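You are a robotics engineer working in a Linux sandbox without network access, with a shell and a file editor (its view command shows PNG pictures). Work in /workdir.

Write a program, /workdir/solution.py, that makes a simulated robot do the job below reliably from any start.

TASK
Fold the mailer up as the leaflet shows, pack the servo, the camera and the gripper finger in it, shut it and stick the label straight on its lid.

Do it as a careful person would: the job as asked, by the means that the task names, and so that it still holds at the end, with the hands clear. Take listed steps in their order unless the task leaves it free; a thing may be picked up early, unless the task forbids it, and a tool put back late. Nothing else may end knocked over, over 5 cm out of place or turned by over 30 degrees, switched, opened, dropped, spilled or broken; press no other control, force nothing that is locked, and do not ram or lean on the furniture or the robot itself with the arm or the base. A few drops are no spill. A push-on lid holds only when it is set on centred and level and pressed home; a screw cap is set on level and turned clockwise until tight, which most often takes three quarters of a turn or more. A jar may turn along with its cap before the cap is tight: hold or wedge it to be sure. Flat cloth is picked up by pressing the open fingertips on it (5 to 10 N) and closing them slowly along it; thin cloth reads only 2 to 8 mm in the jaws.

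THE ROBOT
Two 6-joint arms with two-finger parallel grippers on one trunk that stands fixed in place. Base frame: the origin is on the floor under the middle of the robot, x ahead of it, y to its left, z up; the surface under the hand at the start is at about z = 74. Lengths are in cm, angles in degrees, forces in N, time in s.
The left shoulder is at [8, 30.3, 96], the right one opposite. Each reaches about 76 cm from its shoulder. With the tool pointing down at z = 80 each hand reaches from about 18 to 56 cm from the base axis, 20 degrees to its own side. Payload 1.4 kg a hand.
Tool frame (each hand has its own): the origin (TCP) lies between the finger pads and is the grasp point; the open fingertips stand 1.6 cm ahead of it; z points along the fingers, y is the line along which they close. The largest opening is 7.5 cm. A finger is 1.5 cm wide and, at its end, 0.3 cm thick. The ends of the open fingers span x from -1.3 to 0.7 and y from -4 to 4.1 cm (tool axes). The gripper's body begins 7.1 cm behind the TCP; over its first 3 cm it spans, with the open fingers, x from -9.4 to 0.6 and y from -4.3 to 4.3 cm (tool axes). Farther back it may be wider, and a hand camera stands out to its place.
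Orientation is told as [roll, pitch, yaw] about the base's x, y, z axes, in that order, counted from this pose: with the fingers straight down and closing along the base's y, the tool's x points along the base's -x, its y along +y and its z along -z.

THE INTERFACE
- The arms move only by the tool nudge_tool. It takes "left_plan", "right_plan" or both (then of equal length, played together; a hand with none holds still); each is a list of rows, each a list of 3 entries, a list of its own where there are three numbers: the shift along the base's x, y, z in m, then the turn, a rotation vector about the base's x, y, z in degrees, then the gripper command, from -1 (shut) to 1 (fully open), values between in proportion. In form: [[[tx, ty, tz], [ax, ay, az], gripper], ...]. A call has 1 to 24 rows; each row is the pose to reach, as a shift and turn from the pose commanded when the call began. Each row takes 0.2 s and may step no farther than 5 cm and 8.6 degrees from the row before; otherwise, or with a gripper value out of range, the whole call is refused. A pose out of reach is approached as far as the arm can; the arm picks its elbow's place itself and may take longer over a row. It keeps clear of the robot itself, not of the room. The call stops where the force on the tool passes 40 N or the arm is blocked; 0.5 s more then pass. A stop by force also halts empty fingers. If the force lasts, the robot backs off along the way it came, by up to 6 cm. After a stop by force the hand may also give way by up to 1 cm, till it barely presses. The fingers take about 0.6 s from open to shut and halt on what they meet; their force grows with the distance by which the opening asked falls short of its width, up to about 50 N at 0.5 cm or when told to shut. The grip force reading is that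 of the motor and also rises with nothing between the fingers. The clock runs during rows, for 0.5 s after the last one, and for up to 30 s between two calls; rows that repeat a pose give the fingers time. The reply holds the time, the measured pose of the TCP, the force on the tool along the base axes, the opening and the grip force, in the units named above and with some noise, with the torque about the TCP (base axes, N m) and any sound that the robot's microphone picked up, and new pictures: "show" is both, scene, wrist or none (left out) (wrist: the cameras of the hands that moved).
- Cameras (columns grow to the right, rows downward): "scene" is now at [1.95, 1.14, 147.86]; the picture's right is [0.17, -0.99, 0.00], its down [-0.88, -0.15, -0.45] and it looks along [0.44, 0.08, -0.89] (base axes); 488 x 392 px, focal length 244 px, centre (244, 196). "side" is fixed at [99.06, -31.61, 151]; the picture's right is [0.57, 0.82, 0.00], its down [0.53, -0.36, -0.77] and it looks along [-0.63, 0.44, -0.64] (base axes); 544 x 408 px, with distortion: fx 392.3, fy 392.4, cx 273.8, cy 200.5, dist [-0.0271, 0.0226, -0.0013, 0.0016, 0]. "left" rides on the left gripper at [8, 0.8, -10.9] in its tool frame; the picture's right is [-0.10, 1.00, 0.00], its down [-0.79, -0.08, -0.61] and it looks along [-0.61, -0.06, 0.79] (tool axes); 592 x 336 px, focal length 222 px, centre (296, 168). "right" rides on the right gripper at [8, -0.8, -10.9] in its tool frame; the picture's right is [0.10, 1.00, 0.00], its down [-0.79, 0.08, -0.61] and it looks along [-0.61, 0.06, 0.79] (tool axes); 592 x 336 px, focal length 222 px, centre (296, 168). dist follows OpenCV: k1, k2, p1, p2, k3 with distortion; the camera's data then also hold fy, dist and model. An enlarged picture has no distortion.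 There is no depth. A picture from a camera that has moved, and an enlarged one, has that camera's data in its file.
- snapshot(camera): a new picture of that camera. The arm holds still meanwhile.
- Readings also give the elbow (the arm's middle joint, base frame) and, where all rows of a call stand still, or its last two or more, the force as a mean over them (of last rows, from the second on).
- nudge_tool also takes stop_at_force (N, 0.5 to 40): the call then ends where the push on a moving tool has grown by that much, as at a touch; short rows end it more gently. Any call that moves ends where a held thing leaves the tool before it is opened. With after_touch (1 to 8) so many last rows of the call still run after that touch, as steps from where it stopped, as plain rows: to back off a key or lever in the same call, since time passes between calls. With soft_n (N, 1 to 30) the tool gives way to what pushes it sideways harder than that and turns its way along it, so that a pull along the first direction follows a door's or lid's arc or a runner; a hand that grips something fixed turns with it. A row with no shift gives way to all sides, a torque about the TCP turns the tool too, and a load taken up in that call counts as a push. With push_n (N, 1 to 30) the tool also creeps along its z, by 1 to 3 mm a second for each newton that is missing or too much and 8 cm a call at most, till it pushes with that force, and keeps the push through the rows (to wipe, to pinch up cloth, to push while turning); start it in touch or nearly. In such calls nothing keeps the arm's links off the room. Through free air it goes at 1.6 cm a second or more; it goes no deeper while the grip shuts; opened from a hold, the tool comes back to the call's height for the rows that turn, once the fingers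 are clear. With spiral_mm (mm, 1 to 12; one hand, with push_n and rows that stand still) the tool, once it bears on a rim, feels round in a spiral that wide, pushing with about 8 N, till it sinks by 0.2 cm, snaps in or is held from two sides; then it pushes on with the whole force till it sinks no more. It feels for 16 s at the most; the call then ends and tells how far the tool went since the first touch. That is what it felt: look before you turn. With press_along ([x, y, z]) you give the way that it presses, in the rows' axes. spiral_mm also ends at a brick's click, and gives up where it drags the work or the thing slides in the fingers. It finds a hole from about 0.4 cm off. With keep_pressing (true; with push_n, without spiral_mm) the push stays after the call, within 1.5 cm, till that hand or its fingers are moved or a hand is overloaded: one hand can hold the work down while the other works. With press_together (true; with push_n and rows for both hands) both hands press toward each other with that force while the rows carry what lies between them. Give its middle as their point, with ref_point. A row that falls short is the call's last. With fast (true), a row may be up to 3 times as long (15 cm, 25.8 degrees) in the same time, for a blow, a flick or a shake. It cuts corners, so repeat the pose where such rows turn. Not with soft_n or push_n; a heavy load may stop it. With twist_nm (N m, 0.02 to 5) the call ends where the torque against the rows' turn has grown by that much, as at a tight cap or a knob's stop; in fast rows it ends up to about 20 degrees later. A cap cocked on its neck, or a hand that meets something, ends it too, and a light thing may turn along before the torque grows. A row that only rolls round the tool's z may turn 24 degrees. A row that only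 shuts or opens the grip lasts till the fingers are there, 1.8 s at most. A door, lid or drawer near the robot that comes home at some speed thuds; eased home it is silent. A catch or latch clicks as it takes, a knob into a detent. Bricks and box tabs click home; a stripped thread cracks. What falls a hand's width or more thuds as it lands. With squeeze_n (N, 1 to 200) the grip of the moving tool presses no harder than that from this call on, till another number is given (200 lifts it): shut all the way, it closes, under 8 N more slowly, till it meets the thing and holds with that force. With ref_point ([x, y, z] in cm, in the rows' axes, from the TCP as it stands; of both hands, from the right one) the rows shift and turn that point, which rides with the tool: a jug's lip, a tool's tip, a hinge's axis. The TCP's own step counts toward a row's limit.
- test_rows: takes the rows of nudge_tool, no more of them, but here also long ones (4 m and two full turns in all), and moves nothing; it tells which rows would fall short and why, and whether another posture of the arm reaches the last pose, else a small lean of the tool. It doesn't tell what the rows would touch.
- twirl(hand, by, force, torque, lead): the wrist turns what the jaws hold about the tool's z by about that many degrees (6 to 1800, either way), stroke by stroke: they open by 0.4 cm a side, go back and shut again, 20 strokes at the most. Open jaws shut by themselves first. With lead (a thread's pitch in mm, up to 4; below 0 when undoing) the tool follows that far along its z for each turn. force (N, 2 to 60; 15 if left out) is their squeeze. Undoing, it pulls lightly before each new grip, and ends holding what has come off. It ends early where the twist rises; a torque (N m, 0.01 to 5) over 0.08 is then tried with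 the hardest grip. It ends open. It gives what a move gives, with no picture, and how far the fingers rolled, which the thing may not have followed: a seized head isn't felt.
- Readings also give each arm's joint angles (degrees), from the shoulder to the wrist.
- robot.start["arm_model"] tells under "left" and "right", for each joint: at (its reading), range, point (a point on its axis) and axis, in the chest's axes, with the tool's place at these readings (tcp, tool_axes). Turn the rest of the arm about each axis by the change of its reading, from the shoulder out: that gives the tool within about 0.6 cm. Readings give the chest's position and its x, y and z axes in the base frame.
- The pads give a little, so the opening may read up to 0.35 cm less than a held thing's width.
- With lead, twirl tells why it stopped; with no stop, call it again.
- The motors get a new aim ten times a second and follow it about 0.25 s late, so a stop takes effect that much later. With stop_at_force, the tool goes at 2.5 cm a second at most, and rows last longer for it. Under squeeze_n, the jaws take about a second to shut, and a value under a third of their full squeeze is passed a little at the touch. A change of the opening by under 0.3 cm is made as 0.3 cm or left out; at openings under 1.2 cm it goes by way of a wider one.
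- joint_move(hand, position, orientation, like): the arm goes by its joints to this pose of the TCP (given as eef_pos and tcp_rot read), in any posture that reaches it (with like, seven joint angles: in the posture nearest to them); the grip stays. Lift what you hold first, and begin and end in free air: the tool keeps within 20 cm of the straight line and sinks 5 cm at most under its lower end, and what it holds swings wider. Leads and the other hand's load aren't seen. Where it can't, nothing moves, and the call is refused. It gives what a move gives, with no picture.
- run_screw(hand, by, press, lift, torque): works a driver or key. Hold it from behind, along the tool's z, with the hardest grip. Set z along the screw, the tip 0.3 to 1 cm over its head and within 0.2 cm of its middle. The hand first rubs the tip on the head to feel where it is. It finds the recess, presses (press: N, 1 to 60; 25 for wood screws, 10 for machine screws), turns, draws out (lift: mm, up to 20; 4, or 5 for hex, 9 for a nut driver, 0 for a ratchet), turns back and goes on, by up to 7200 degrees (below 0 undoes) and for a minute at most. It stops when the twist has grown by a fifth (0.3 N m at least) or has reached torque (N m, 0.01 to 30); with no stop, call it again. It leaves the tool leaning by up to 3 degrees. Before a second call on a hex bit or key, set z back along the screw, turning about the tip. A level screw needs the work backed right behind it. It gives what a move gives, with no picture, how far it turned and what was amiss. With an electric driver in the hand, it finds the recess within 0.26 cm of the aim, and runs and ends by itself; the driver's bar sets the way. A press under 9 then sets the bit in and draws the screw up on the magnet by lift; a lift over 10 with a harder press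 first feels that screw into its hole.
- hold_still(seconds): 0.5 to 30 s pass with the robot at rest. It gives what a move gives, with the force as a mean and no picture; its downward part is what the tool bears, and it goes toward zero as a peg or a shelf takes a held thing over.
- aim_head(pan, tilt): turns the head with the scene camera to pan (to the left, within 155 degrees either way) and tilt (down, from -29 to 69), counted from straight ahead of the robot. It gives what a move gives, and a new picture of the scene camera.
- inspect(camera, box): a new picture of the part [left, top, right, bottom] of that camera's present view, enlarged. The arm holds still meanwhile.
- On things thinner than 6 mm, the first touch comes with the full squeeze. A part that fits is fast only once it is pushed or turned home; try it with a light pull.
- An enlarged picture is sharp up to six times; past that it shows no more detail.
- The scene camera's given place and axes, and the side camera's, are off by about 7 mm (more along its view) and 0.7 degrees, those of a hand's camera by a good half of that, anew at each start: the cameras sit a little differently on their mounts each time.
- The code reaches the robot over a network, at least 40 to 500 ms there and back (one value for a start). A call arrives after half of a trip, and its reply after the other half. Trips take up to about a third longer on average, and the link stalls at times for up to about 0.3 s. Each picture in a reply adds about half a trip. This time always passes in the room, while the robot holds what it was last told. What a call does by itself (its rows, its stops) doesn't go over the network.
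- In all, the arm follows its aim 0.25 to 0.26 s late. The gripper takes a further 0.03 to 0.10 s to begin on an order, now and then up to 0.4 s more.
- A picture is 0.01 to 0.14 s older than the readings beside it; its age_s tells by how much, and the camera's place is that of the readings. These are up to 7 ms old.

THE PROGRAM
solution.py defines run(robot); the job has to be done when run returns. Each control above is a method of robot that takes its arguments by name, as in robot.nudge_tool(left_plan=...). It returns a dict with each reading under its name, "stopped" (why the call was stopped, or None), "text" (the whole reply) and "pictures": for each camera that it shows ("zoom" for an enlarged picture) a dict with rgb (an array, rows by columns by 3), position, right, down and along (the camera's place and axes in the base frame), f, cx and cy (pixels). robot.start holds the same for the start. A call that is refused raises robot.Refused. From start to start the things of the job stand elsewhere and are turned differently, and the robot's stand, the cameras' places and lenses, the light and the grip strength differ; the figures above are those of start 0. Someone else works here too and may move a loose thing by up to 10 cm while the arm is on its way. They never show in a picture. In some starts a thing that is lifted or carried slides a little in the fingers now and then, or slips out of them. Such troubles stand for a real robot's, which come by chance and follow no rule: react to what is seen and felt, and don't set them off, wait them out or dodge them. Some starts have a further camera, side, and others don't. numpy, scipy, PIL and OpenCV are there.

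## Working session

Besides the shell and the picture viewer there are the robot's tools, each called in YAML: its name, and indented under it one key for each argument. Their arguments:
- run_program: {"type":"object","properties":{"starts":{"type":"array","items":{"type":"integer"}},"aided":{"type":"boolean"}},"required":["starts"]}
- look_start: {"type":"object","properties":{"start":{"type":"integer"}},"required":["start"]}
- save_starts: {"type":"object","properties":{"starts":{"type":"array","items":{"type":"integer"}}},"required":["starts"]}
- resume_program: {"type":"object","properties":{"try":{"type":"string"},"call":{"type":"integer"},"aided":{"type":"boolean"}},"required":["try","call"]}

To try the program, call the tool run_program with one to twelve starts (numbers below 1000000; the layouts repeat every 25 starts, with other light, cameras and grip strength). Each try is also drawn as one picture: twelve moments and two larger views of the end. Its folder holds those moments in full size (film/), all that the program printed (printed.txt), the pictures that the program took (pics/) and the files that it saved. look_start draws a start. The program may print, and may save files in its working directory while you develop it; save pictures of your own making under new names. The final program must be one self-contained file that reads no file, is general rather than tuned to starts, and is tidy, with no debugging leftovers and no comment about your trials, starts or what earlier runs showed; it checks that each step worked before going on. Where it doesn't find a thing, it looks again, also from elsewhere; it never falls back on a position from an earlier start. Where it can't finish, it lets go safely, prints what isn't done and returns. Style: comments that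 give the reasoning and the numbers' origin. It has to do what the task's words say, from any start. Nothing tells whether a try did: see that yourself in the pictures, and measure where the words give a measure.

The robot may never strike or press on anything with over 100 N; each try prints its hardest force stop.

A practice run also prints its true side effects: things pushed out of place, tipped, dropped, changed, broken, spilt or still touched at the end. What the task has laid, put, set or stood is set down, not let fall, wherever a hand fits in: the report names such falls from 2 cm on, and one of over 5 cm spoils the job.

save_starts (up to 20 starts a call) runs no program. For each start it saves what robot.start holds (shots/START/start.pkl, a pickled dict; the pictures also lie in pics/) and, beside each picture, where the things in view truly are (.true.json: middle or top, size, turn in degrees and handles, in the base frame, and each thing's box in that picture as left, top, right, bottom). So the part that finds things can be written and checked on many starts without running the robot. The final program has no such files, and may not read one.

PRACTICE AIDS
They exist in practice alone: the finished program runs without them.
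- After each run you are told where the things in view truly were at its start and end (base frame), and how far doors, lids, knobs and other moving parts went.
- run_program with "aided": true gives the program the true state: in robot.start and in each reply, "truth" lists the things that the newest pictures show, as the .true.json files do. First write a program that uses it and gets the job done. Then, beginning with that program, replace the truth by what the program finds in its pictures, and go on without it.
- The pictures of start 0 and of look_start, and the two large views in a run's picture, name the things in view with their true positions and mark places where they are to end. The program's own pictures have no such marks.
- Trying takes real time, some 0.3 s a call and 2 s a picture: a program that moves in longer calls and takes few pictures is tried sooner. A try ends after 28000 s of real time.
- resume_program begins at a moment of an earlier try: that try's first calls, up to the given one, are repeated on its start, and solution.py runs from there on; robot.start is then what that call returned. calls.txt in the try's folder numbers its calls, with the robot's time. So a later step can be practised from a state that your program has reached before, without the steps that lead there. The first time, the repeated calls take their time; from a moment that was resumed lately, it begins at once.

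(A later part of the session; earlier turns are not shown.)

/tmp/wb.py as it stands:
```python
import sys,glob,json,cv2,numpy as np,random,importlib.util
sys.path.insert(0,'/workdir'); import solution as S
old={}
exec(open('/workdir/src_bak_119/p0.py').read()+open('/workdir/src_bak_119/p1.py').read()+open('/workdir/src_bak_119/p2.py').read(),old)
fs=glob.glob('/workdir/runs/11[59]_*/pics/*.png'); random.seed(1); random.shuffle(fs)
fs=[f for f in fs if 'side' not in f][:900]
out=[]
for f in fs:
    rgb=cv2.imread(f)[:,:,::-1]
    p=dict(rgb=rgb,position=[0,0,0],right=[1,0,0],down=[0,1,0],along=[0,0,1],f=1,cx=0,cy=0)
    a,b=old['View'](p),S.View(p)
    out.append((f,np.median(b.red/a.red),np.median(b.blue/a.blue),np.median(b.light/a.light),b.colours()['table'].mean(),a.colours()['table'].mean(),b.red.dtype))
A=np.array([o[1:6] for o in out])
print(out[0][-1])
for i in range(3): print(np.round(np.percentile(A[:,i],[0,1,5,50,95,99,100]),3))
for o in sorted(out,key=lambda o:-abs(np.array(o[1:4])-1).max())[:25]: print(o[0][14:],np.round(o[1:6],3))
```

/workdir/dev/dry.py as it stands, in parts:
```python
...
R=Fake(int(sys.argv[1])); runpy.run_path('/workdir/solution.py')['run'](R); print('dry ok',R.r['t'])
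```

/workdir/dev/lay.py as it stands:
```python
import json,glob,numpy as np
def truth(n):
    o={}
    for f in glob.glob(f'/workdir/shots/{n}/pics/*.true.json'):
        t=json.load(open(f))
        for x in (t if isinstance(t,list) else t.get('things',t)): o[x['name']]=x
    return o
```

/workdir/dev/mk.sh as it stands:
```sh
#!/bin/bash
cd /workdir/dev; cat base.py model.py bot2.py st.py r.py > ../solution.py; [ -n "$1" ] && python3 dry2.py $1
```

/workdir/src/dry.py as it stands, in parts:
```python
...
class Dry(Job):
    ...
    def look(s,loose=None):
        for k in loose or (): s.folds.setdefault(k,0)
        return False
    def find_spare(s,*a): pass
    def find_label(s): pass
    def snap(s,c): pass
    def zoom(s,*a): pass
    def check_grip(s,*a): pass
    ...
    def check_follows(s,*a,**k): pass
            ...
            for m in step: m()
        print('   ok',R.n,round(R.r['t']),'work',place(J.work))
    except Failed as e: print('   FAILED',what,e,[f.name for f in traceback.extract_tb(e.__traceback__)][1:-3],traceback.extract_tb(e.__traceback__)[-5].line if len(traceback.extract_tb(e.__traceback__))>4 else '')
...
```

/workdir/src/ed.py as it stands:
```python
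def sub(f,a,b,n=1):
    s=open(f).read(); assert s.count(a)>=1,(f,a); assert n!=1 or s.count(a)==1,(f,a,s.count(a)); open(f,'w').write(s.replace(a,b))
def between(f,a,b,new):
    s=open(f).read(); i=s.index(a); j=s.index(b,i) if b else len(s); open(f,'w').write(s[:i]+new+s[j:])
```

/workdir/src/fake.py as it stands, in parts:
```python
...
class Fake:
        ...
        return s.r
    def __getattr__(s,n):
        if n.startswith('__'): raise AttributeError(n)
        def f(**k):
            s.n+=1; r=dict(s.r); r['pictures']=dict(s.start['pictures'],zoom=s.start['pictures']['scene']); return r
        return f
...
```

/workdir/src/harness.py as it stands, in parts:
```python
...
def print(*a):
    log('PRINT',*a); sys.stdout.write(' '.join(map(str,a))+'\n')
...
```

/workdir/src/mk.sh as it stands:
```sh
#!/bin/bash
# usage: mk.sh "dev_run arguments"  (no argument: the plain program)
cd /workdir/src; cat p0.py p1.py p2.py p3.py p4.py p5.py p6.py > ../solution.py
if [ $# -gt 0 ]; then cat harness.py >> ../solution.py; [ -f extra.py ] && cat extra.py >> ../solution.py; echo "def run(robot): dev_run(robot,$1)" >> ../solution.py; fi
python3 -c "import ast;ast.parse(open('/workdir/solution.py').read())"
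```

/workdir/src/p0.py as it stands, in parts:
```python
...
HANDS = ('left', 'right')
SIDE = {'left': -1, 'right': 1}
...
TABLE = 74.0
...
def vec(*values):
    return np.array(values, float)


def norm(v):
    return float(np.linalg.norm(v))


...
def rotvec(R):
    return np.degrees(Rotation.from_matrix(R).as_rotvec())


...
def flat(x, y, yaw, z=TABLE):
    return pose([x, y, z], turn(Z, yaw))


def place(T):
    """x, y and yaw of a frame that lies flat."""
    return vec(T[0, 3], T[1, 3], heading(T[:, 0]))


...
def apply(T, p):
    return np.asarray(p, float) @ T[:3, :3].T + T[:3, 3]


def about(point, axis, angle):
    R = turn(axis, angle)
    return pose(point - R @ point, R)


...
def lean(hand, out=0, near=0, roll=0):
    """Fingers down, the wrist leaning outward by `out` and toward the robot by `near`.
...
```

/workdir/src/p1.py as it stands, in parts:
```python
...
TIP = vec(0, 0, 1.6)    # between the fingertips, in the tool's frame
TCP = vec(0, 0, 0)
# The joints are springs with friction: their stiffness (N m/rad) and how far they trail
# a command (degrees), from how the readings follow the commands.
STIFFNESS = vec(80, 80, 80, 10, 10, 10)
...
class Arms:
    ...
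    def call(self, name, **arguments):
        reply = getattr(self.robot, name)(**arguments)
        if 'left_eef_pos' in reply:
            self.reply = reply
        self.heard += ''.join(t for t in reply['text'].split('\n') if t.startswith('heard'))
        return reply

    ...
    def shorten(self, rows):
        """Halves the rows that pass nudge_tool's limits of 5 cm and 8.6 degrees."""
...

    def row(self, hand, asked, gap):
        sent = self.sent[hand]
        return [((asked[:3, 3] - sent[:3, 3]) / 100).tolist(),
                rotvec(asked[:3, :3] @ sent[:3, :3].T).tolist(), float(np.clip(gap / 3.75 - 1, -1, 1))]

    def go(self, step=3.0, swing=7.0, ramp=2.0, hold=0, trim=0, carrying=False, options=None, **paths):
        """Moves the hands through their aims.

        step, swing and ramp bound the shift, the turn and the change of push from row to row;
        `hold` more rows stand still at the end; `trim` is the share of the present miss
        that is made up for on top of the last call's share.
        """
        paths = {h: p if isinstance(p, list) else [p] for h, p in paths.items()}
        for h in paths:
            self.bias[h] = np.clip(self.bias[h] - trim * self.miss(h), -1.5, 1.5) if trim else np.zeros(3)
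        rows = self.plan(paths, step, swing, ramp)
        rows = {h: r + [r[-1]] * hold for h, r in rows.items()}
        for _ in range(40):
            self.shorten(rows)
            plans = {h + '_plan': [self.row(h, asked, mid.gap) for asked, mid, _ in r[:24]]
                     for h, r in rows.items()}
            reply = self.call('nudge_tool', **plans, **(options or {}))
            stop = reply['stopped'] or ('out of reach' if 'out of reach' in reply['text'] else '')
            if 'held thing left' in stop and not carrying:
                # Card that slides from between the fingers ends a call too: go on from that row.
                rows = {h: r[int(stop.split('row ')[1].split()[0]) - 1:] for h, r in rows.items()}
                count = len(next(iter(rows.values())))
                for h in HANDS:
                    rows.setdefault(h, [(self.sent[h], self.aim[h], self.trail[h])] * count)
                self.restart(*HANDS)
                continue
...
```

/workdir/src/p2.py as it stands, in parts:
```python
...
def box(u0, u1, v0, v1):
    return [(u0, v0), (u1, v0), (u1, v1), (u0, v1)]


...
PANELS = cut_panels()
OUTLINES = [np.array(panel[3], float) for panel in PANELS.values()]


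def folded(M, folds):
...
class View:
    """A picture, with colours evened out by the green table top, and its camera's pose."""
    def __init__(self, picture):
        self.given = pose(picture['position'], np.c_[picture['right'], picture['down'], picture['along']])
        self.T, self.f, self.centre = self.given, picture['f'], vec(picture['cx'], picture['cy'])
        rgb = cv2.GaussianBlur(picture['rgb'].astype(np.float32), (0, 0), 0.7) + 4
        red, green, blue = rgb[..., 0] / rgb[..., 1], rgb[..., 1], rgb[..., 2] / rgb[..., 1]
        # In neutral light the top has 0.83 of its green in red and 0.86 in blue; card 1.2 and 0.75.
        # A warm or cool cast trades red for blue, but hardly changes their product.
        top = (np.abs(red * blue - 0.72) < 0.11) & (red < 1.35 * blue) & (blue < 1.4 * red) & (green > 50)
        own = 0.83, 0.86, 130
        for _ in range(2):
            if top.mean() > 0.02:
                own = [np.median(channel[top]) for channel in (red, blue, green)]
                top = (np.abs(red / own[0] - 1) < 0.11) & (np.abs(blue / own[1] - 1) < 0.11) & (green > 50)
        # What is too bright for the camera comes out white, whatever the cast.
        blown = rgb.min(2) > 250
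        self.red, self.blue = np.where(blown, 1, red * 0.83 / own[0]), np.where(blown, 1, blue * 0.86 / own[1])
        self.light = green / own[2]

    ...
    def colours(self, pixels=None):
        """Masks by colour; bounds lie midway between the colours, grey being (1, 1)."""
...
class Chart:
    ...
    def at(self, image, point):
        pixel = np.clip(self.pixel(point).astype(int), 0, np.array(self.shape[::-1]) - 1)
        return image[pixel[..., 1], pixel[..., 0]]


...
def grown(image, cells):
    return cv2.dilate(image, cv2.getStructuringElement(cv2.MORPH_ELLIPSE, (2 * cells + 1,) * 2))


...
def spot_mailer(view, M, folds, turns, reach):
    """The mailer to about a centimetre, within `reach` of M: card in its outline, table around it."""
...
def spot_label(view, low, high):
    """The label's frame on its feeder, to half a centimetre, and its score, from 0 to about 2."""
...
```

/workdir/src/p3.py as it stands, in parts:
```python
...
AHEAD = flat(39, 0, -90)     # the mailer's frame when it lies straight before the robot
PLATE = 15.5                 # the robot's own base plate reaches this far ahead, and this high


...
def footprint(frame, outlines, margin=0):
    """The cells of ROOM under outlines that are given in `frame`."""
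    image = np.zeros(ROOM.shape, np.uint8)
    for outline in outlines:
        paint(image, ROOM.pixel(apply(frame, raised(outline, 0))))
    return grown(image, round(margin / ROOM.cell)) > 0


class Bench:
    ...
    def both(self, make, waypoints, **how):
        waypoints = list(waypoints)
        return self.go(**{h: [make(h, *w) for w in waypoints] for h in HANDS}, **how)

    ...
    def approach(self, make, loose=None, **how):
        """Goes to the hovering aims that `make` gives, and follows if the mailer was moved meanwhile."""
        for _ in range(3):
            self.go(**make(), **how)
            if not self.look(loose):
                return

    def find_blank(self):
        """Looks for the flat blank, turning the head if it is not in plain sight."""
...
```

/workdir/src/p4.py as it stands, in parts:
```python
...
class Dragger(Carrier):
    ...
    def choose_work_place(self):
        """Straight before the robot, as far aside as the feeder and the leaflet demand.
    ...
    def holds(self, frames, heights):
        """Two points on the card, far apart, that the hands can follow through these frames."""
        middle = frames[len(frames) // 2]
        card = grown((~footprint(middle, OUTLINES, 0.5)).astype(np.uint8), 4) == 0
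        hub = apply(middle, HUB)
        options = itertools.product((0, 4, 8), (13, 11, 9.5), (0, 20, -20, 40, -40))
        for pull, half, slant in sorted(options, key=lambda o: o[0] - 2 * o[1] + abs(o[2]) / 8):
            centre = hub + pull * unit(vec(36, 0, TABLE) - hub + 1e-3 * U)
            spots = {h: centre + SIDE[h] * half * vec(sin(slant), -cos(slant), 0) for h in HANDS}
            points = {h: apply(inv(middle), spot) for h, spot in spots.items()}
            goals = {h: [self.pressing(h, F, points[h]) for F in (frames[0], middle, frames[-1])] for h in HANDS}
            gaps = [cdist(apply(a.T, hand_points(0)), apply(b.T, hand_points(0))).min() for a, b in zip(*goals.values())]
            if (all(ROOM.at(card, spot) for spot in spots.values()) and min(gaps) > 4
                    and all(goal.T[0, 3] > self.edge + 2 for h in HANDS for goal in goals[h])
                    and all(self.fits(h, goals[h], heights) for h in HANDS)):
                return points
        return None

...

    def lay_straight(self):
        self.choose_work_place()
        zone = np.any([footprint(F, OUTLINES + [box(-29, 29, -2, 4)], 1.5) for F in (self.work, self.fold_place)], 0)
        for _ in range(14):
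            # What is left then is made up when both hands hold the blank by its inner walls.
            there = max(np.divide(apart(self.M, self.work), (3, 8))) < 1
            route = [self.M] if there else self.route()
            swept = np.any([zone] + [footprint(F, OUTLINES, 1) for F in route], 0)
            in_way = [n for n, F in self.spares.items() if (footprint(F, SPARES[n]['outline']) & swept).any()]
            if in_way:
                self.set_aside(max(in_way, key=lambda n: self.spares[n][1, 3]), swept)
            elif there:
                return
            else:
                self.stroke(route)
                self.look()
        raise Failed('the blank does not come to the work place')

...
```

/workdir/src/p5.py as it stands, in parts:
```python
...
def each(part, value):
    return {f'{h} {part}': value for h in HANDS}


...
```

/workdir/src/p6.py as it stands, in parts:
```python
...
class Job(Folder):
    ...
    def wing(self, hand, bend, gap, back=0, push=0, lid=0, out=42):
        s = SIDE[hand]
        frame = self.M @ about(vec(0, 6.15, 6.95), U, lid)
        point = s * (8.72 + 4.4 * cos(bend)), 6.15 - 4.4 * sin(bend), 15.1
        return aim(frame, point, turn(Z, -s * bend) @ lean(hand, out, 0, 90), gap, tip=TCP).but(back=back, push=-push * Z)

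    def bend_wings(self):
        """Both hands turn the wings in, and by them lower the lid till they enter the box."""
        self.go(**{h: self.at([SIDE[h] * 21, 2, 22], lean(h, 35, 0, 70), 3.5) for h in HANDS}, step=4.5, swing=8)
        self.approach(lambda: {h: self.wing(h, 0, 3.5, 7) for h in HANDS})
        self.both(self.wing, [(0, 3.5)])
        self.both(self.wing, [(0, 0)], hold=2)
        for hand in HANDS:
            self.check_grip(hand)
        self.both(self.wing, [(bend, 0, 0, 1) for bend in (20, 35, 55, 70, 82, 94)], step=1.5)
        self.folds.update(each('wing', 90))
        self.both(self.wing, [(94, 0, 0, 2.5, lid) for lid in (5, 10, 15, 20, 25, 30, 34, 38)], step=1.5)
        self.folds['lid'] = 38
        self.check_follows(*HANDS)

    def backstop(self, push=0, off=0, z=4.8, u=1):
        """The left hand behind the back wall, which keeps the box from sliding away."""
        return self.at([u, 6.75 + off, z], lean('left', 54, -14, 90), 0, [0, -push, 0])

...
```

```bash
cd /workdir/src; python3 - <<'E'
from ed import *
# keeping clear
sub('p1.py',"TCP = vec(0, 0, 0)\n","TCP = vec(0, 0, 0)\nBULK = np.array([(-4.4, 0, -20), (8, 0, -12)])    # the wrist and the camera\n")
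sub('p1.py','''    def row(self, hand, asked, gap):
        sent = self.sent[hand]
        return [((asked[:3, 3] - sent[:3, 3]) / 100).tolist(),
                rotvec(asked[:3, :3] @ sent[:3, :3].T).tolist(), float(np.clip(gap / 3.75 - 1, -1, 1))]
''','''    def row(self, hand, asked, gap):
        sent = self.sent[hand]
        return [((asked[:3, 3] - sent[:3, 3]) / 100).tolist(),
                rotvec(asked[:3, :3] @ sent[:3, :3].T).tolist(), float(np.clip(gap / 3.75 - 1, -1, 1))]

    def next_call(self, rows):
        """nudge_tool's plans for the first 24 rows."""
        self.shorten(rows)
        return {h + '_plan': [self.row(h, asked, mid.gap) for asked, mid, _ in r[:24]] for h, r in rows.items()}

    def keep_clear(self, rows):
        """Leans the tools about their tips till the robot finds them clear of each other and of its body.

        It judges that by its readings, which may put the wrists 2 cm nearer than they are;
        each 1.5 degrees take a wrist half a centimetre away.
        """
        poses = {h: [row[0] for row in rows[h][:24]] if h in rows else [self.sent[h]] for h in HANDS}
        bulk = {h: np.vstack([apply(T, BULK) for T in poses[h]]) for h in HANDS}
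        tight = cdist(*bulk.values()).min() < 19 or any(norm(p[[0, 2]] - (15, 89)) < 9 for h in rows for p in bulk[h])
        for _ in range(4 * tight):
            verdict = self.call('test_rows', **self.next_call(rows))['text']
            if 'would meet' not in verdict:
                return
            for h, r in rows.items():
                if 'other arm' in verdict or f'{h} hand' in verdict:
                    away = vec(0, -SIDE[h], 0) if 'other arm' in verdict else vec(1, 0, 1)
                    r[:24] = [(about(apply(asked, mid.tip), np.cross(away, asked[:3, 2]), 1.5) @ asked, mid, trail)
                              for asked, mid, trail in r[:24]]
''')
sub('p1.py','''            self.shorten(rows)
            plans = {h + '_plan': [self.row(h, asked, mid.gap) for asked, mid, _ in r[:24]]
                     for h, r in rows.items()}
            reply = self.call('nudge_tool', **plans, **(options or {}))
''','''            self.keep_clear(rows)
            reply = self.call('nudge_tool', **self.next_call(rows), **(options or {}))
''')
# slots
sub('p2.py',"OUTLINES = [np.array(panel[3], float) for panel in PANELS.values()]\n","OUTLINES = [np.array(panel[3], float) for panel in PANELS.values()]\nSLOTS = [box(u - 0.3, u + 0.3, v - 1, v + 1) for u in (-9.16, 9.16) for v in (-3.2, 3.2)]    # in the floor, for the tabs\n")
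sub('p4.py','''        card = grown((~footprint(middle, OUTLINES, 0.5)).astype(np.uint8), 4) == 0
''','''        # A fingertip creeps by up to 2 cm, and must not drop off the card or into a slot.
        card = grown((~footprint(middle, OUTLINES, 0.5) | footprint(middle, SLOTS, 0.5)).astype(np.uint8), 4) == 0
''')
sub('p4.py','''    def lay_straight(self):
        self.choose_work_place()
''','''    def lay_straight(self):
        self.find_blank()
        self.choose_work_place()
''')
between('p6.py','''        self.go(**{h: self.at([SIDE[h] * 21, 2, 22]''','''    def backstop''','''        def rest(hand, gap, back=0):
            return self.wing(hand, self.folds.get(f'{hand} wing', 0), gap, back, lid=self.folds.get('lid', 0))

        # Wings that were bent before have sprung back, to 47 degrees at the most.
        loose = {**each('wing', (0, 54)), 'lid': (0, 30)} if self.folds.get('left wing') else None
        if loose:
            self.folds.update(each('wing', 47), lid=0)
            self.look(loose)
        self.go(**{h: self.at([SIDE[h] * 21, 2, 22], lean(h, 35, 0, 70), 3.5) for h in HANDS}, step=4.5, swing=8)
        self.approach(lambda: {h: rest(h, 3.5, 7) for h in HANDS})
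        self.both(rest, [(3.5,)])
        self.both(rest, [(0,)], hold=2)
        for hand in HANDS:
            self.check_grip(hand)
        start = min(self.folds.get(name, 0) for name in each('wing', 0))
        self.folds.update(each('wing', 90))
        self.both(self.wing, [(bend, 0, 0, 1) for bend in (20, 35, 55, 70, 82, 94) if bend > start], step=1.5)
        self.both(self.wing, [(94, 0, 0, 2.5, lid) for lid in (5, 10, 15, 20, 25, 30, 34, 38)], step=1.5)
        self.folds['lid'] = 38
        self.check_follows(*HANDS)

''')
sub('dry.py',"    def find_spare(s,*a): pass\n","    def find_spare(s,*a): pass\n    def find_blank(s): pass\n")
sub('fake.py',"    def __getattr__(s,n):\n","""    def test_rows(s,**k):
        s.tests=s.__dict__.get('tests',0)+1; s.__dict__.setdefault('where',{}).setdefault(s.what,0); s.where[s.what]+=1
        if os.environ.get('MEET') and s.tests%2: return dict(text=os.environ['MEET'],stopped=None)
        return dict(text='every row is in reach',stopped=None)
    def __getattr__(s,n):
""")
sub('dry.py',"'work',place(J.work))","'work',place(J.work),'tests',R.__dict__.get('tests'),R.__dict__.get('where') if R.check else '')")
E
./mk.sh; (python3 dry.py "[13]" > /tmp/d13.txt &  MEET="left hand would fall short: row 1 (row 1: the arm would meet the other arm;" python3 dry.py "[13]" > /tmp/d13m.txt; wait); grep -E "hands|beam|ok|FAIL|  = " /tmp/d13.txt | cut -c1-900; echo; grep -E "hands|beam|ok|FAIL|SHORT" /tmp/d13m.txt | cut -c1-200
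```

```text
  = measuring the blank 0 0
  = finding the things 1 2
  = laying the blank straight 1 2
Traceback (most recent call last):
  File "/workdir/src/dry.py", line 91, in <module>
    for m in step: m()
                   ~^^
  File "<string>", line 1359, in lay_straight
  File "/workdir/src/dry.py", line 37, in stroke
    was=place(s.M); Job.stroke(s,route); print('   stroke',was,'->',place(s.M))
                    ~~~~~~~~~~^^^^^^^^^
  File "<string>", line 1340, in stroke
  File "<string>", line 917, in go
  File "<string>", line 372, in go
  File "<string>", line 350, in keep_clear
  File "/workdir/src/dry.py", line 83, in c
    if getattr(J,'cur',None) and r['left_finger_gap']<0.1: J.arms.reply=dict(r,left_finger_gap=3)
                                 ~^^^^^^^^^^^^^^^^^^^
KeyError: 'left_finger_gap'
Traceback (most recent call last):
  File "/workdir/src/dry.py", line 91, in <module>
    for m in step: m()
                   ~^^
  File "<string>", line 1359, in lay_straight
  File "/workdir/src/dry.py", line 37, in stroke
    was=place(s.M); Job.stroke(s,route); print('   stroke',was,'->',place(s.M))
                    ~~~~~~~~~~^^^^^^^^^
  File "<string>", line 1340, in stroke
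  File "<string>", line 917, in go
  File "<string>", line 372, in go
  File "<string>", line 350, in keep_clear
  File "/workdir/src/dry.py", line 83, in c
    if getattr(J,'cur',None) and r['left_finger_gap']<0.1: J.arms.reply=dict(r,left_finger_gap=3)
                                 ~^^^^^^^^^^^^^^^^^^^
KeyError: 'left_finger_gap'
```

```bash
cd /workdir/src; sed -i "s/if getattr(J,'cur',None) and r\['left_finger_gap'\]<0.1/if getattr(J,'cur',None) and r.get('left_finger_gap',1)<0.1/" dry.py; (python3 dry.py "[13]" > /tmp/d13.txt &  MEET="left hand would fall short: row 1 (row 1: the arm would meet the other arm;" python3 dry.py "[13]" > /tmp/d13m.txt; wait); grep -E "hands|beam|ok|FAIL|  = " /tmp/d13.txt | cut -c1-900; echo; grep -E "hands|beam|ok|FAIL|SHORT" /tmp/d13m.txt | cut -c1-200
```

```text
  = measuring the blank 0 0
  = finding the things 1 2
  = laying the blank straight 1 2
   stroke [ 42.4 -11.1  11. ] -> [ 36.8  -9.9 -54.7]
   stroke [ 36.8  -9.9 -54.7] -> [ 40.  -3. -90.]
  = bending the inner walls 43 68
  = raising the front wall 61 107
   65 [l body-table -2.5] [hands cam-fa 2.3]
   73 [hands cam-body 2.4] [l body-table 0.0]
   74 [hands cam-fb 2.4] [l body-table -0.9] [hands cam-fa 2.2]
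  = folding the right front ear 77 148
  = folding the left front ear 90 173
  = folding the left back ear 103 196
  = folding the right back ear 117 228
  = folding the right side 131 259
   167 [r cam-table -1.1] [r cam-beam 0.8] [r body-table 0.5]
   169 [r cam-table -1.0] [r cam-beam 0.8] [r body-table 0.5]
  = folding the left side 175 324
  = packing the servo 206 367
  = packing the camera 232 404
  = packing the gripper finger 246 426
  = checking what is packed 260 448
  = bending the wings 260 448
   265 [hands w5-w5 2.1]
   266 [hands w5-w5 2.8]
  = bending the flap 266 460
  = shutting the lid 288 494
  = sticking the label on 311 533
   ok 335 577 work [ 40.  -3. -90.] tests 63 {'laying the blank straight': 2, 'raising the front wall': 9, 'folding the left back ear': 4, 'folding the right back ear': 1, 'folding the right side': 6, 'folding the left side': 10, 'packing the servo': 11, 'bending the wings': 2, 'bending the flap': 9, 'sticking the label on': 9}

   stroke [ 42.4 -11.1  11. ] -> [ 36.8  -9.9 -54.7]
   stroke [ 36.8  -9.9 -54.7] -> [ 40.  -3. -90.]
   65 [l body-table -2.7] [hands cam-fa 2.8]
   73 [hands cam-body 2.8] [l body-table -0.1]
   74 [hands cam-fb 2.9] [l body-table -1.1] [hands cam-fa 2.8]
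   167 [r cam-table -1.1] [r cam-beam 0.8] [r body-table 0.5]
   169 [r cam-table -1.0] [r cam-beam 0.8] [r body-table 0.5]
ROW SHORT 275 right 0 [39.4 -7.7 92.8] [  9.  41. 128. -56.   9. 118.] 0.570683268841374
ROW SHORT 275 right 1 [39.4 -7.7 92.7] [  9.  41. 128. -55.   9. 118.] 0.4971225513524207
ROW SHORT 275 right 2 [39.4 -7.7 92.6] [  9.  41. 128. -55.   9. 118.] 0.4232106066965399
   ok 335 577 work [ 40.  -3. -90.] tests 124 {'laying the blank straight': 4, 'raising the front wall': 18, 'folding the left back ear': 8, 'folding the right back ear': 2, 'folding the right side': 
```

```bash
cd /workdir/src; python3 - <<'E'
from ed import *
sub('p3.py',"PLATE = 15.5                 # the robot's own base plate reaches this far ahead, and this high\n","")
sub('p1.py',"BULK = np.array([(-4.4, 0, -20), (8, 0, -12)])    # the wrist and the camera\n","BULK = np.array([(-4.4, 0, -20), (8, 0, -12)])    # the wrist and the camera\nPLATE = 15.5    # the robot's own base reaches this far ahead, and this high over the table\n")
sub('p1.py','''        tight = cdist(*bulk.values()).min() < 19 or any(norm(p[[0, 2]] - (15, 89)) < 9 for h in rows for p in bulk[h])
        for _ in range(4 * tight):
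''','''        off_base = min(norm(np.maximum(0, (x - PLATE, z - TABLE - PLATE))) for h in rows for x, _, z in bulk[h])
        for _ in range(4) if off_base < 8 or cdist(*bulk.values()).min() < 21 else ():
''')
E
./mk.sh; (python3 dry.py "range(0,13)" -q -u 3 > /tmp/a.txt & python3 dry.py "range(13,25)" -q -u 3 > /tmp/b.txt; wait); cat /tmp/a.txt /tmp/b.txt | grep -v take | cut -c1-160
```

```text
#### layout 0
   stroke [ 29.7   6.8 -85. ] -> [ 40.   2. -90.]
   ok 17 28 work [ 40.   2. -90.] tests 2 
#### layout 1
   aside servo [ 35.4  14.1 149. ] -> [ 51.  22. 180.]
   stroke [  47.2   -1.9 -158. ] -> [ 40.  -0. -90.]
   ok 28 43 work [ 40.   0. -90.] tests 1 
#### layout 2
   aside servo [38.4 31.2 81. ] -> [38. 32.  0.]
   stroke [47.7 -8.1 33. ] -> [51.2 -1.6 98.6]
   stroke [51.2 -1.6 98.6] -> [ 49.4   4.1 164.1]
   stroke [ 49.4   4.1 164.1] -> [  46.2    4.7 -130.3]
   stroke [  46.2    4.7 -130.3] -> [ 46.   3. -90.]
   aside servo [38. 32.  0.] -> [40. 36.  0.]
   ok 51 82 work [ 46.   3. -90.] tests 1 
#### layout 3
   stroke [ 35.7   3.3 -99. ] -> [ 40.  -2. -90.]
   ok 17 27 work [ 40.  -2. -90.] tests None 
#### layout 4
   aside gripper finger [  38.4   17.7 -131. ] -> [ 41.  30. 180.]
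   aside camera [48.1 17.  27. ] -> [51. 24.  0.]
   stroke [ 40.9 -19.2 -27. ] -> [ 40.  -4. -90.]
   ok 39 58 work [ 40.  -4. -90.] tests 2 
#### layout 5
   aside gripper finger [40.7 37.7  2. ] -> [41. 42.  0.]
   stroke [  34.2    8.1 -110. ] -> [ 40.   9. -90.]
   ok 28 42 work [ 40.   9. -90.] tests None 
#### layout 6
   aside camera [48.5 21.3 25. ] -> [51. 24.  0.]
   aside servo [ 30.7  17.1 -54. ] -> [33. 38.  0.]
   stroke [  40.1   -6.8 -117. ] -> [ 40.  -4. -90.]
   ok 39 58 work [ 40.  -4. -90.] tests 12 
#### layout 7
   aside servo [ 44.   19.6 101. ] -> [ 39.  34. 180.]
   stroke [ 33.5  -2.3 -78. ] -> [ 40.  -1. -90.]
   ok 28 43 work [ 40.  -1. -90.] tests None 
#### layout 8
   aside camera [44.5 23.9 -2. ] -> [43. 30.  0.]
   aside servo [ 39.2  15.8 118. ] -> [ 51.  22. 180.]
   aside gripper finger [52.7 11.8 35. ] -> [53. 30.  0.]
   stroke [ 34.5 -18.1 -77. ] -> [ 40.  -4. -90.]
   ok 50 74 work [ 40.  -4. -90.] tests 1 
#### layout 9
   stroke [  41.5   -2.2 -100. ] -> [ 40.  -3. -90.]
   ok 17 27 work [ 40.  -3. -90.] tests None 
#### layout 10
   stroke [ 32.6   8.5 -93. ] -> [ 40.   5. -90.]
   ok 17 29 work [ 40.   5. -90.] tests None 
#### layout 11
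   aside servo [ 38.5  22.  145. ] -> [ 41.  30. 180.]
   aside camera [47.9 11.9 33. ] -> [49. 34.  0.]
   stroke [ 33.   -9.2 -96. ] -> [ 40.  -4. -90.]
   ok 39 59 work [ 40.  -4. -90.] tests 1 
#### layout 12
   aside servo [ 50.3  18.3 139. ] -> [ 51.  24. 180.]
   stroke [ 39.2 -10.4  25. ] -> [ 41.5 -11.1 -45. ]
   stroke [ 41.5 -11.1 -45. ] -> [ 40.  -4. -90.]
   ok 32 52 work [ 40.  -4. -90.] tests 3 
#### layout 13
   aside camera [ 37.2  29.1 -50. ] -> [39. 32.  0.]
   aside gripper finger [ 47.8  28.8 -98. ] -> [49. 30.  0.]
   stroke [ 42.4 -11.1  11. ] -> [ 36.8  -9.9 -54.7]
   stroke [ 36.8  -9.9 -54.7] -> [ 40.  -3. -90.]
   ok 43 68 work [ 40.  -3. -90.] tests 2 
#### layout 14
   aside gripper finger [36.7 31.  34. ] -> [39. 34.  0.]
   stroke [ 36.4   0.5 -78. ] -> [ 43.  -0. -90.]
   ok 28 42 work [ 43.   0. -90.] tests 1 
#### layout 15
   aside gripper finger [49.5 23.2 36. ] -> [51. 24.  0.]
   aside camera [ 55.5   6.6 122. ] -> [ 43.  30. 180.]
   stroke [  37.6  -10.2 -112. ] -> [ 40.  -4. -90.]
   ok 39 58 work [ 40.  -4. -90.] tests 1 
#### layout 16
   aside camera [ 39.4  15.8 131. ] -> [ 37.5  34.  180. ]
   stroke [  47.6  -10.9 -113. ] -> [ 47.5   1.  -90. ]
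   ok 28 43 work [ 47.5   1.  -90. ] tests 2 
#### layout 17
   aside camera [ 45.5  13.7 113. ] -> [ 51.  24. 180.]
   aside servo [  28.2   13.5 -163. ] -> [ 33.  34. 180.]
   stroke [ 52.  -23.9  22. ] -> [ 37.7 -19.7 -44.2]
   stroke [ 37.7 -19.7 -44.2] -> [ 40.  -4. -90.]
   ok 43 69 work [ 40.  -4. -90.] tests 9 
#### layout 18
   aside camera [  36.4   23.  -147. ] -> [ 37.  30. 180.]
   stroke [  43.8   -4.4 -100. ] -> [ 40.  -4. -90.]
   ok 28 41 work [ 40.  -4. -90.] tests 3 
#### layout 19
   aside gripper finger [  47.3   25.9 -160. ] -> [ 45.  30. 180.]
   stroke [  36.    -4.1 -108. ] -> [ 40.  -4. -90.]
   ok 28 41 work [ 40.  -4. -90.] tests None 
#### layout 20
   stroke [  37.8    4.7 -108. ] -> [ 41.   2. -90.]
   ok 17 27 work [ 41.   2. -90.] tests None 
#### layout 21
   aside camera [44.2 28.8 86. ] -> [43. 30.  0.]
   aside gripper finger [34.3 21.2 70. ] -> [37. 36.  0.]
   stroke [ 53.3  -4.4 141. ] -> [  42.2   -7.9 -151.9]
   stroke [  42.2   -7.9 -151.9] -> [ 40.  -4. -90.]
   ok 43 71 work [ 40.  -4. -90.] tests 9 
#### layout 22
   aside camera [35.6 40.4 45. ] -> [37.5 44.   0. ]
   aside servo [ 52.9  26.8 112. ] -> [ 55.5  34.  180. ]
   stroke [44.3  1.7 39. ] -> [ 41.7   0.2 -28.1]
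   stroke [ 41.7   0.2 -28.1] -> [ 41.5   9.  -90. ]
   ok 43 68 work [ 41.5   9.  -90. ] tests 3 
#### layout 23
   stroke [ 42.8  10.3 -99. ] -> [ 40.   8. -90.]
   ok 17 27 work [ 40.   8. -90.] tests None 
#### layout 24
   stroke [ 39.1  -2.1 -78. ] -> [ 40.5  -2.  -90. ]
   ok 17 26 work [ 40.5  -2.  -90. ] tests None 
```

```bash
cd /workdir; cat > /tmp/lab.py <<'E'
import sys,glob,json,cv2,numpy as np
sys.path.insert(0,'/workdir'); import solution as S
rows=[];seen=set()
for d in sorted(glob.glob('/workdir/runs/*_start*'))[::-1]:
    s=int(d.split('start')[1])
    if s in seen: continue
    o=[s]
    for cam in ('scene','right','left'):
        fs=sorted(glob.glob(d+f'/pics/00[0-9]_{cam}.png'))
        if not fs: o+= [np.nan]*4; continue
        rgb=cv2.imread(fs[min(1,len(fs)-1)])[:,:,::-1]
        v=S.View(dict(rgb=rgb,position=[0,0,0],right=[1,0,0],down=[0,1,0],along=[0,0,1],f=1,cx=0,cy=0))
        c=v.colours(); g=np.median(rgb[...,1][c['table']]) if c['table'].any() else np.nan
        o+=[g,(rgb.max(2)>252).mean(),np.percentile(rgb[...,1],99.8), np.median(rgb[...,0][c['card']]) if c['card'].any() else np.nan]
    if not np.isnan(o[1]): seen.add(s); rows.append(o)
A=np.array(rows)
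for i,n in enumerate(['table g','clipped','g99.8','card r']*3): print(n,np.round(np.nanpercentile(A[:,i+1],[0,5,50,95,100]),3))
E
python3 /tmp/lab.py
```

```text
table g [112.  117.  142.  177.8 206. ]
clipped [0.    0.    0.001 0.014 0.042]
g99.8 [179.    193.05  229.705 255.    255.   ]
card r [104.   117.05 144.   197.9  223.  ]
table g [ 91.  112.  140.  169.9 189. ]
clipped [0.    0.    0.003 0.022 0.032]
g99.8 [151.  181.5 249.5 255.  255. ]
card r [104.   120.2  154.   189.95 236.  ]
table g [ 84.   104.   128.   159.95 207.  ]
clipped [0.    0.    0.001 0.004 0.13 ]
g99.8 [143.   179.05 222.   255.   255.  ]
card r [ 98.   123.05 150.5  191.95 243.  ]
```

```bash
cd /workdir/src; python3 - <<'E'
from ed import *
sub('p2.py','''        # What is too bright for the camera comes out white, whatever the cast.
        blown = rgb.min(2) > 250
''','''        # White that is too bright for the camera does not show the cast.
        blown = (rgb.max(2) > 254) & (rgb.min(2) > 215)
''')
E
./mk.sh; cat > /tmp/cast2.py <<'E'
import sys,glob,json,pickle,cv2,numpy as np
sys.path.insert(0,'/workdir'); import solution as S
sys.path.insert(0,'/workdir/dev')
from lay import truth
np.set_printoptions(legacy='1.25',suppress=True,precision=1,linewidth=200)
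for n in (1,5,9,13,24):
    st=pickle.load(open(f'/workdir/shots/{n}/start.pkl','rb')); p=st['pictures']['scene']; T=truth(n); o=f'{n}:'
    for gain in ((1,1,1),(1.15,1,0.87),(0.88,1,1.15),(1.4,1.25,1.1),(1.15,1.3,1.45),(0.7,0.75,0.7)):
        v=S.View(dict(p,rgb=np.clip(p['rgb']*np.array(gain),0,255).astype(np.uint8)))
        s,F=S.spot_label(v,(15,-70),(80,20)); e=np.linalg.norm(F[:2,3]-T['label']['centre'][:2])
        m,M=S.spot_mailer(v,S.flat(45,0,0),{},range(0,360,8),35)
        o+=f' | L{s:.2f} e{e:.1f} M{m:.2f}'
    print(o)
E
python3 /tmp/cast2.py
```

```text
1: | L1.81 e1.2 M1.70 | L1.64 e1.2 M1.70 | L1.81 e1.2 M1.70 | L1.71 e1.2 M1.51 | L1.79 e1.2 M1.71 | L1.00 e40.5 M0.35
5: | L1.82 e15.6 M1.22 | L1.81 e15.6 M1.22 | L1.82 e15.6 M1.22 | L1.82 e15.8 M1.03 | L1.82 e15.6 M1.23 | L1.00 e10.5 M0.25
9: | L1.78 e0.6 M1.62 | L1.50 e1.1 M1.62 | L1.55 e1.0 M1.62 | L1.61 e1.0 M1.62 | L1.61 e1.4 M1.62 | L1.79 e0.6 M1.61
13: | L1.76 e37.0 M1.38 | L1.77 e37.0 M1.37 | L1.77 e37.0 M1.38 | L1.77 e37.0 M1.12 | L1.77 e37.0 M1.37 | L1.00 e33.9 M0.26
24: | L1.85 e27.6 M1.15 | L1.86 e27.3 M1.15 | L1.86 e27.1 M1.15 | L1.85 e27.3 M1.14 | L1.85 e27.3 M1.15 | L1.00 e35.1 M0.22
```

```bash
cd /workdir/src; python3 - <<'E'
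from ed import *
sub('p2.py',"(np.abs(red * blue - 0.72) < 0.11)","(red * blue < 0.83)")
E
./mk.sh; python3 /tmp/cast2.py & python3 /tmp/wb.py | head -16; wait; (python3 dry.py "[1]" -q & python3 dry.py "[24]" -q; wait) | grep -E "ok|FAIL|Error"; cd /tmp; python3 -c "import sys; sys.path.insert(0,'/workdir'); import solution"; python3 -m pyflakes /workdir/solution.py 2>&1 | head; cp -r /workdir/src /workdir/src_bak_120
```

```text
1: | L1.81 e1.2 M1.70 | L1.64 e1.2 M1.70 | L1.81 e1.2 M1.70 | L1.71 e1.2 M1.52 | L1.79 e1.2 M1.71 | L1.00 e40.5 M0.35
5: | L1.82 e15.6 M1.22 | L1.81 e15.6 M1.22 | L1.82 e15.6 M1.22 | L1.82 e15.8 M1.03 | L1.82 e15.6 M1.23 | L1.00 e10.5 M0.23
9: | L1.78 e0.6 M1.62 | L1.50 e1.1 M1.62 | L1.55 e1.0 M1.62 | L1.61 e1.0 M1.62 | L1.61 e1.4 M1.62 | L1.78 e0.6 M1.62
13: | L1.76 e37.0 M1.38 | L1.77 e37.0 M1.37 | L1.77 e37.0 M1.38 | L1.76 e37.0 M1.12 | L1.77 e37.0 M1.37 | L1.00 e33.9 M0.26
24: | L1.85 e27.6 M1.15 | L1.86 e27.3 M1.14 | L1.86 e27.1 M1.15 | L1.85 e27.3 M1.14 | L1.85 e27.3 M1.15 | L1.00 e35.1 M0.22
float32
[0.865 0.99  0.999 1.    1.    1.    1.002]
[0.99  0.999 1.    1.    1.    1.001 1.084]
[0.818 0.971 0.999 1.    1.002 1.006 1.095]
115_start296/pics/473_left.png [0.99  0.99  0.818 0.541 0.542]
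119_start326/pics/010_right.png [8.650e-01 1.061e+00 8.220e-01 2.880e-01 1.000e-03]
119_start326/pics/007_right.png [0.87  1.069 0.825 0.257 0.   ]
119_start326/pics/028_right.png [8.650e-01 1.061e+00 8.390e-01 2.880e-01 1.000e-03]
119_start326/pics/040_right.png [0.871 1.072 0.947 0.364 0.004]
119_start326/pics/044_right.png [0.875 1.083 0.958 0.165 0.004]
119_start326/pics/008_right.png [0.875 1.084 0.971 0.164 0.004]
119_start326/pics/005_right.png [0.882 1.084 1.095 0.203 0.004]
115_start296/pics/429_left.png [0.988 0.992 0.94  0.361 0.36 ]
119_start340/pics/325_left.png [0.998 0.998 0.953 0.541 0.541]
119_start340/pics/309_left.png [0.998 0.998 0.965 0.605 0.605]
119_start340/pics/352_left.png [0.998 0.999 0.978 0.454 0.454]
   stroke [  47.2   -1.9 -158. ] -> [ 40.  -0. -90.]
   ok 307 540 work [ 40.   0. -90.] tests 95 
   stroke [ 39.1  -2.1 -78. ] -> [ 40.5  -2.  -90. ]
   ok 298 525 work [ 40.5  -2.  -90. ] tests 97 
python3.13: No module named pyflakes
```

```bash
cd /workdir; cat > /tmp/h.py <<'E'
import sys,glob,pickle,cv2,numpy as np
from scipy.ndimage import gaussian_filter,maximum_filter
for f in [f'/workdir/runs/119_start{n}/pics/002_scene.png' for n in (326,329,330,332,334,335,338,340)]+[f'/workdir/runs/119_start{n}/pics/004_right.png' for n in (326,329,330,332)]:
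    rgb=cv2.GaussianBlur(cv2.imread(f)[:,:,::-1].astype(np.float32),(0,0),0.7)+4
    r,g,b=rgb[...,0]/rgb[...,1],rgb[...,1],rgb[...,2]/rgb[...,1]; m=g>50
    H,x,y=np.histogram2d(r[m],b[m],bins=100,range=[[0.5,1.5],[0.5,1.5]]); H=gaussian_filter(H,1.2)/r.size*2*np.pi*1.44
    P=np.argwhere((H==maximum_filter(H,5))&(H>0.004))
    print(f[14:],[(round(x[i]+.005,2),round(y[j]+.005,2),round(H[i,j],3)) for i,j in P])
E
python3 /tmp/h.py | sed 's/np.float64//g'
```

```text
119_start326/pics/002_scene.png [((0.88), (0.85), (0.074)), ((1.04), (0.92), (0.088)), ((1.04), (0.98), (0.079)), ((1.08), (0.86), (0.008)), ((1.13), (0.8), (0.055)), ((1.21), (0.5), (0.007)), ((1.22), (0.74), (0.026))]
119_start329/pics/002_scene.png [((0.58), (0.72), (0.015)), ((0.82), (0.88), (0.051)), ((0.98), (0.96), (0.152)), ((0.98), (1.01), (0.102)), ((1.0), (0.88), (0.007)), ((1.08), (0.82), (0.097)), ((1.16), (0.76), (0.024))]
119_start330/pics/002_scene.png [((0.88), (0.86), (0.079)), ((1.06), (0.94), (0.07)), ((1.06), (1.0), (0.109)), ((1.15), (0.8), (0.073)), ((1.2), (0.52), (0.007)), ((1.22), (0.76), (0.033))]
119_start332/pics/002_scene.png [((0.62), (0.7), (0.009)), ((0.88), (0.88), (0.062)), ((1.04), (0.94), (0.125)), ((1.04), (1.0), (0.137)), ((1.13), (0.84), (0.099)), ((1.21), (0.76), (0.029))]
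119_start334/pics/002_scene.png [((0.78), (0.94), (0.11)), ((0.94), (1.02), (0.093)), ((0.94), (1.09), (0.139)), ((0.98), (0.96), (0.011)), ((1.04), (0.88), (0.057)), ((1.12), (0.56), (0.008)), ((1.12), (0.82), (0.034))]
119_start335/pics/002_scene.png [((0.85), (0.88), (0.084)), ((1.01), (1.01), (0.147)), ((1.02), (0.94), (0.076)), ((1.03), (0.88), (0.011)), ((1.1), (0.82), (0.083)), ((1.18), (0.52), (0.009)), ((1.19), (0.76), (0.037))]
119_start338/pics/002_scene.png [((0.6), (0.72), (0.004)), ((0.85), (0.88), (0.07)), ((1.0), (0.94), (0.128)), ((1.0), (1.0), (0.121)), ((1.1), (0.82), (0.087)), ((1.17), (0.52), (0.006)), ((1.18), (0.76), (0.028))]
119_start340/pics/002_scene.png [((0.6), (0.7), (0.011)), ((0.85), (0.86), (0.067)), ((1.02), (0.94), (0.138)), ((1.02), (1.0), (0.081)), ((1.13), (0.8), (0.091)), ((1.19), (0.52), (0.005)), ((1.2), (0.74), (0.022))]
119_start326/pics/004_right.png [((0.96), (0.82), (0.129)), ((1.03), (0.92), (0.015)), ((1.1), (0.96), (0.029)), ((1.14), (0.86), (0.021)), ((1.14), (0.92), (0.052)), ((1.25), (0.62), (0.005)), ((1.25), (0.74), (0.014)), ((1.34), (0.7), (0.07))]
119_start329/pics/004_right.png [((0.8), (0.88), (0.173)), ((0.92), (1.06), (0.011)), ((0.96), (0.94), (0.029)), ((0.96), (1.01), (0.053)), ((1.06), (0.84), (0.012)), ((1.14), (0.76), (0.12))]
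119_start330/pics/004_right.png [((0.86), (0.88), (0.162)), ((1.02), (1.0), (0.039)), ((1.04), (0.94), (0.019)), ((1.14), (0.82), (0.021)), ((1.2), (0.76), (0.112))]
119_start332/pics/004_right.png [((0.86), (0.88), (0.152)), ((0.94), (0.9), (0.006)), ((0.98), (1.04), (0.023)), ((1.0), (1.0), (0.065)), ((1.11), (0.8), (0.021)), ((1.18), (0.76), (0.143))]
```

```bash
cd /workdir/src; python3 - <<'E'
from ed import *
sub('p2.py',"(red * blue < 0.83)","(red * blue < 0.81)")
E
./mk.sh; python3 /tmp/wb.py | head -5; cd /tmp; python3 -c "import sys; sys.path.insert(0,'/workdir'); import solution"; tail -22 /workdir/solution.py; rm -rf /workdir/src_bak_120; cp -r /workdir/src /workdir/src_bak_120
```

```text
float32
[0.865 0.99  0.999 1.    1.    1.    1.002]
[0.99  0.999 1.    1.    1.    1.001 1.084]
[0.818 0.971 0.999 1.    1.002 1.006 1.095]
115_start296/pics/473_left.png [0.99  0.99  0.818 0.541 0.542]
                ('checking what is packed', [self.check_packed]),
                ('bending the wings', [self.bend_wings]), ('bending the flap', [self.bend_flap]),
                ('shutting the lid', [self.tuck_flap, self.press_lid]), ('sticking the label on', [self.take_label, self.stick_label])]


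def run(robot):
    job = Job(robot)
    steps = job.steps()
    for done, (what, moves) in enumerate(steps):
        for _ in range(TRIES):
            try:
                for move in moves:
                    move()
                break
            except (Failed, robot.Refused) as trouble:
                print(f'Trouble in {what}: {trouble}.')
                with suppress(robot.Refused):
                    job.back_off()
        else:
            print('Not done: ' + ', '.join(what for what, _ in steps[done:]) + '.')
            return
    print('The mailer is folded, packed, shut and labelled.')
```

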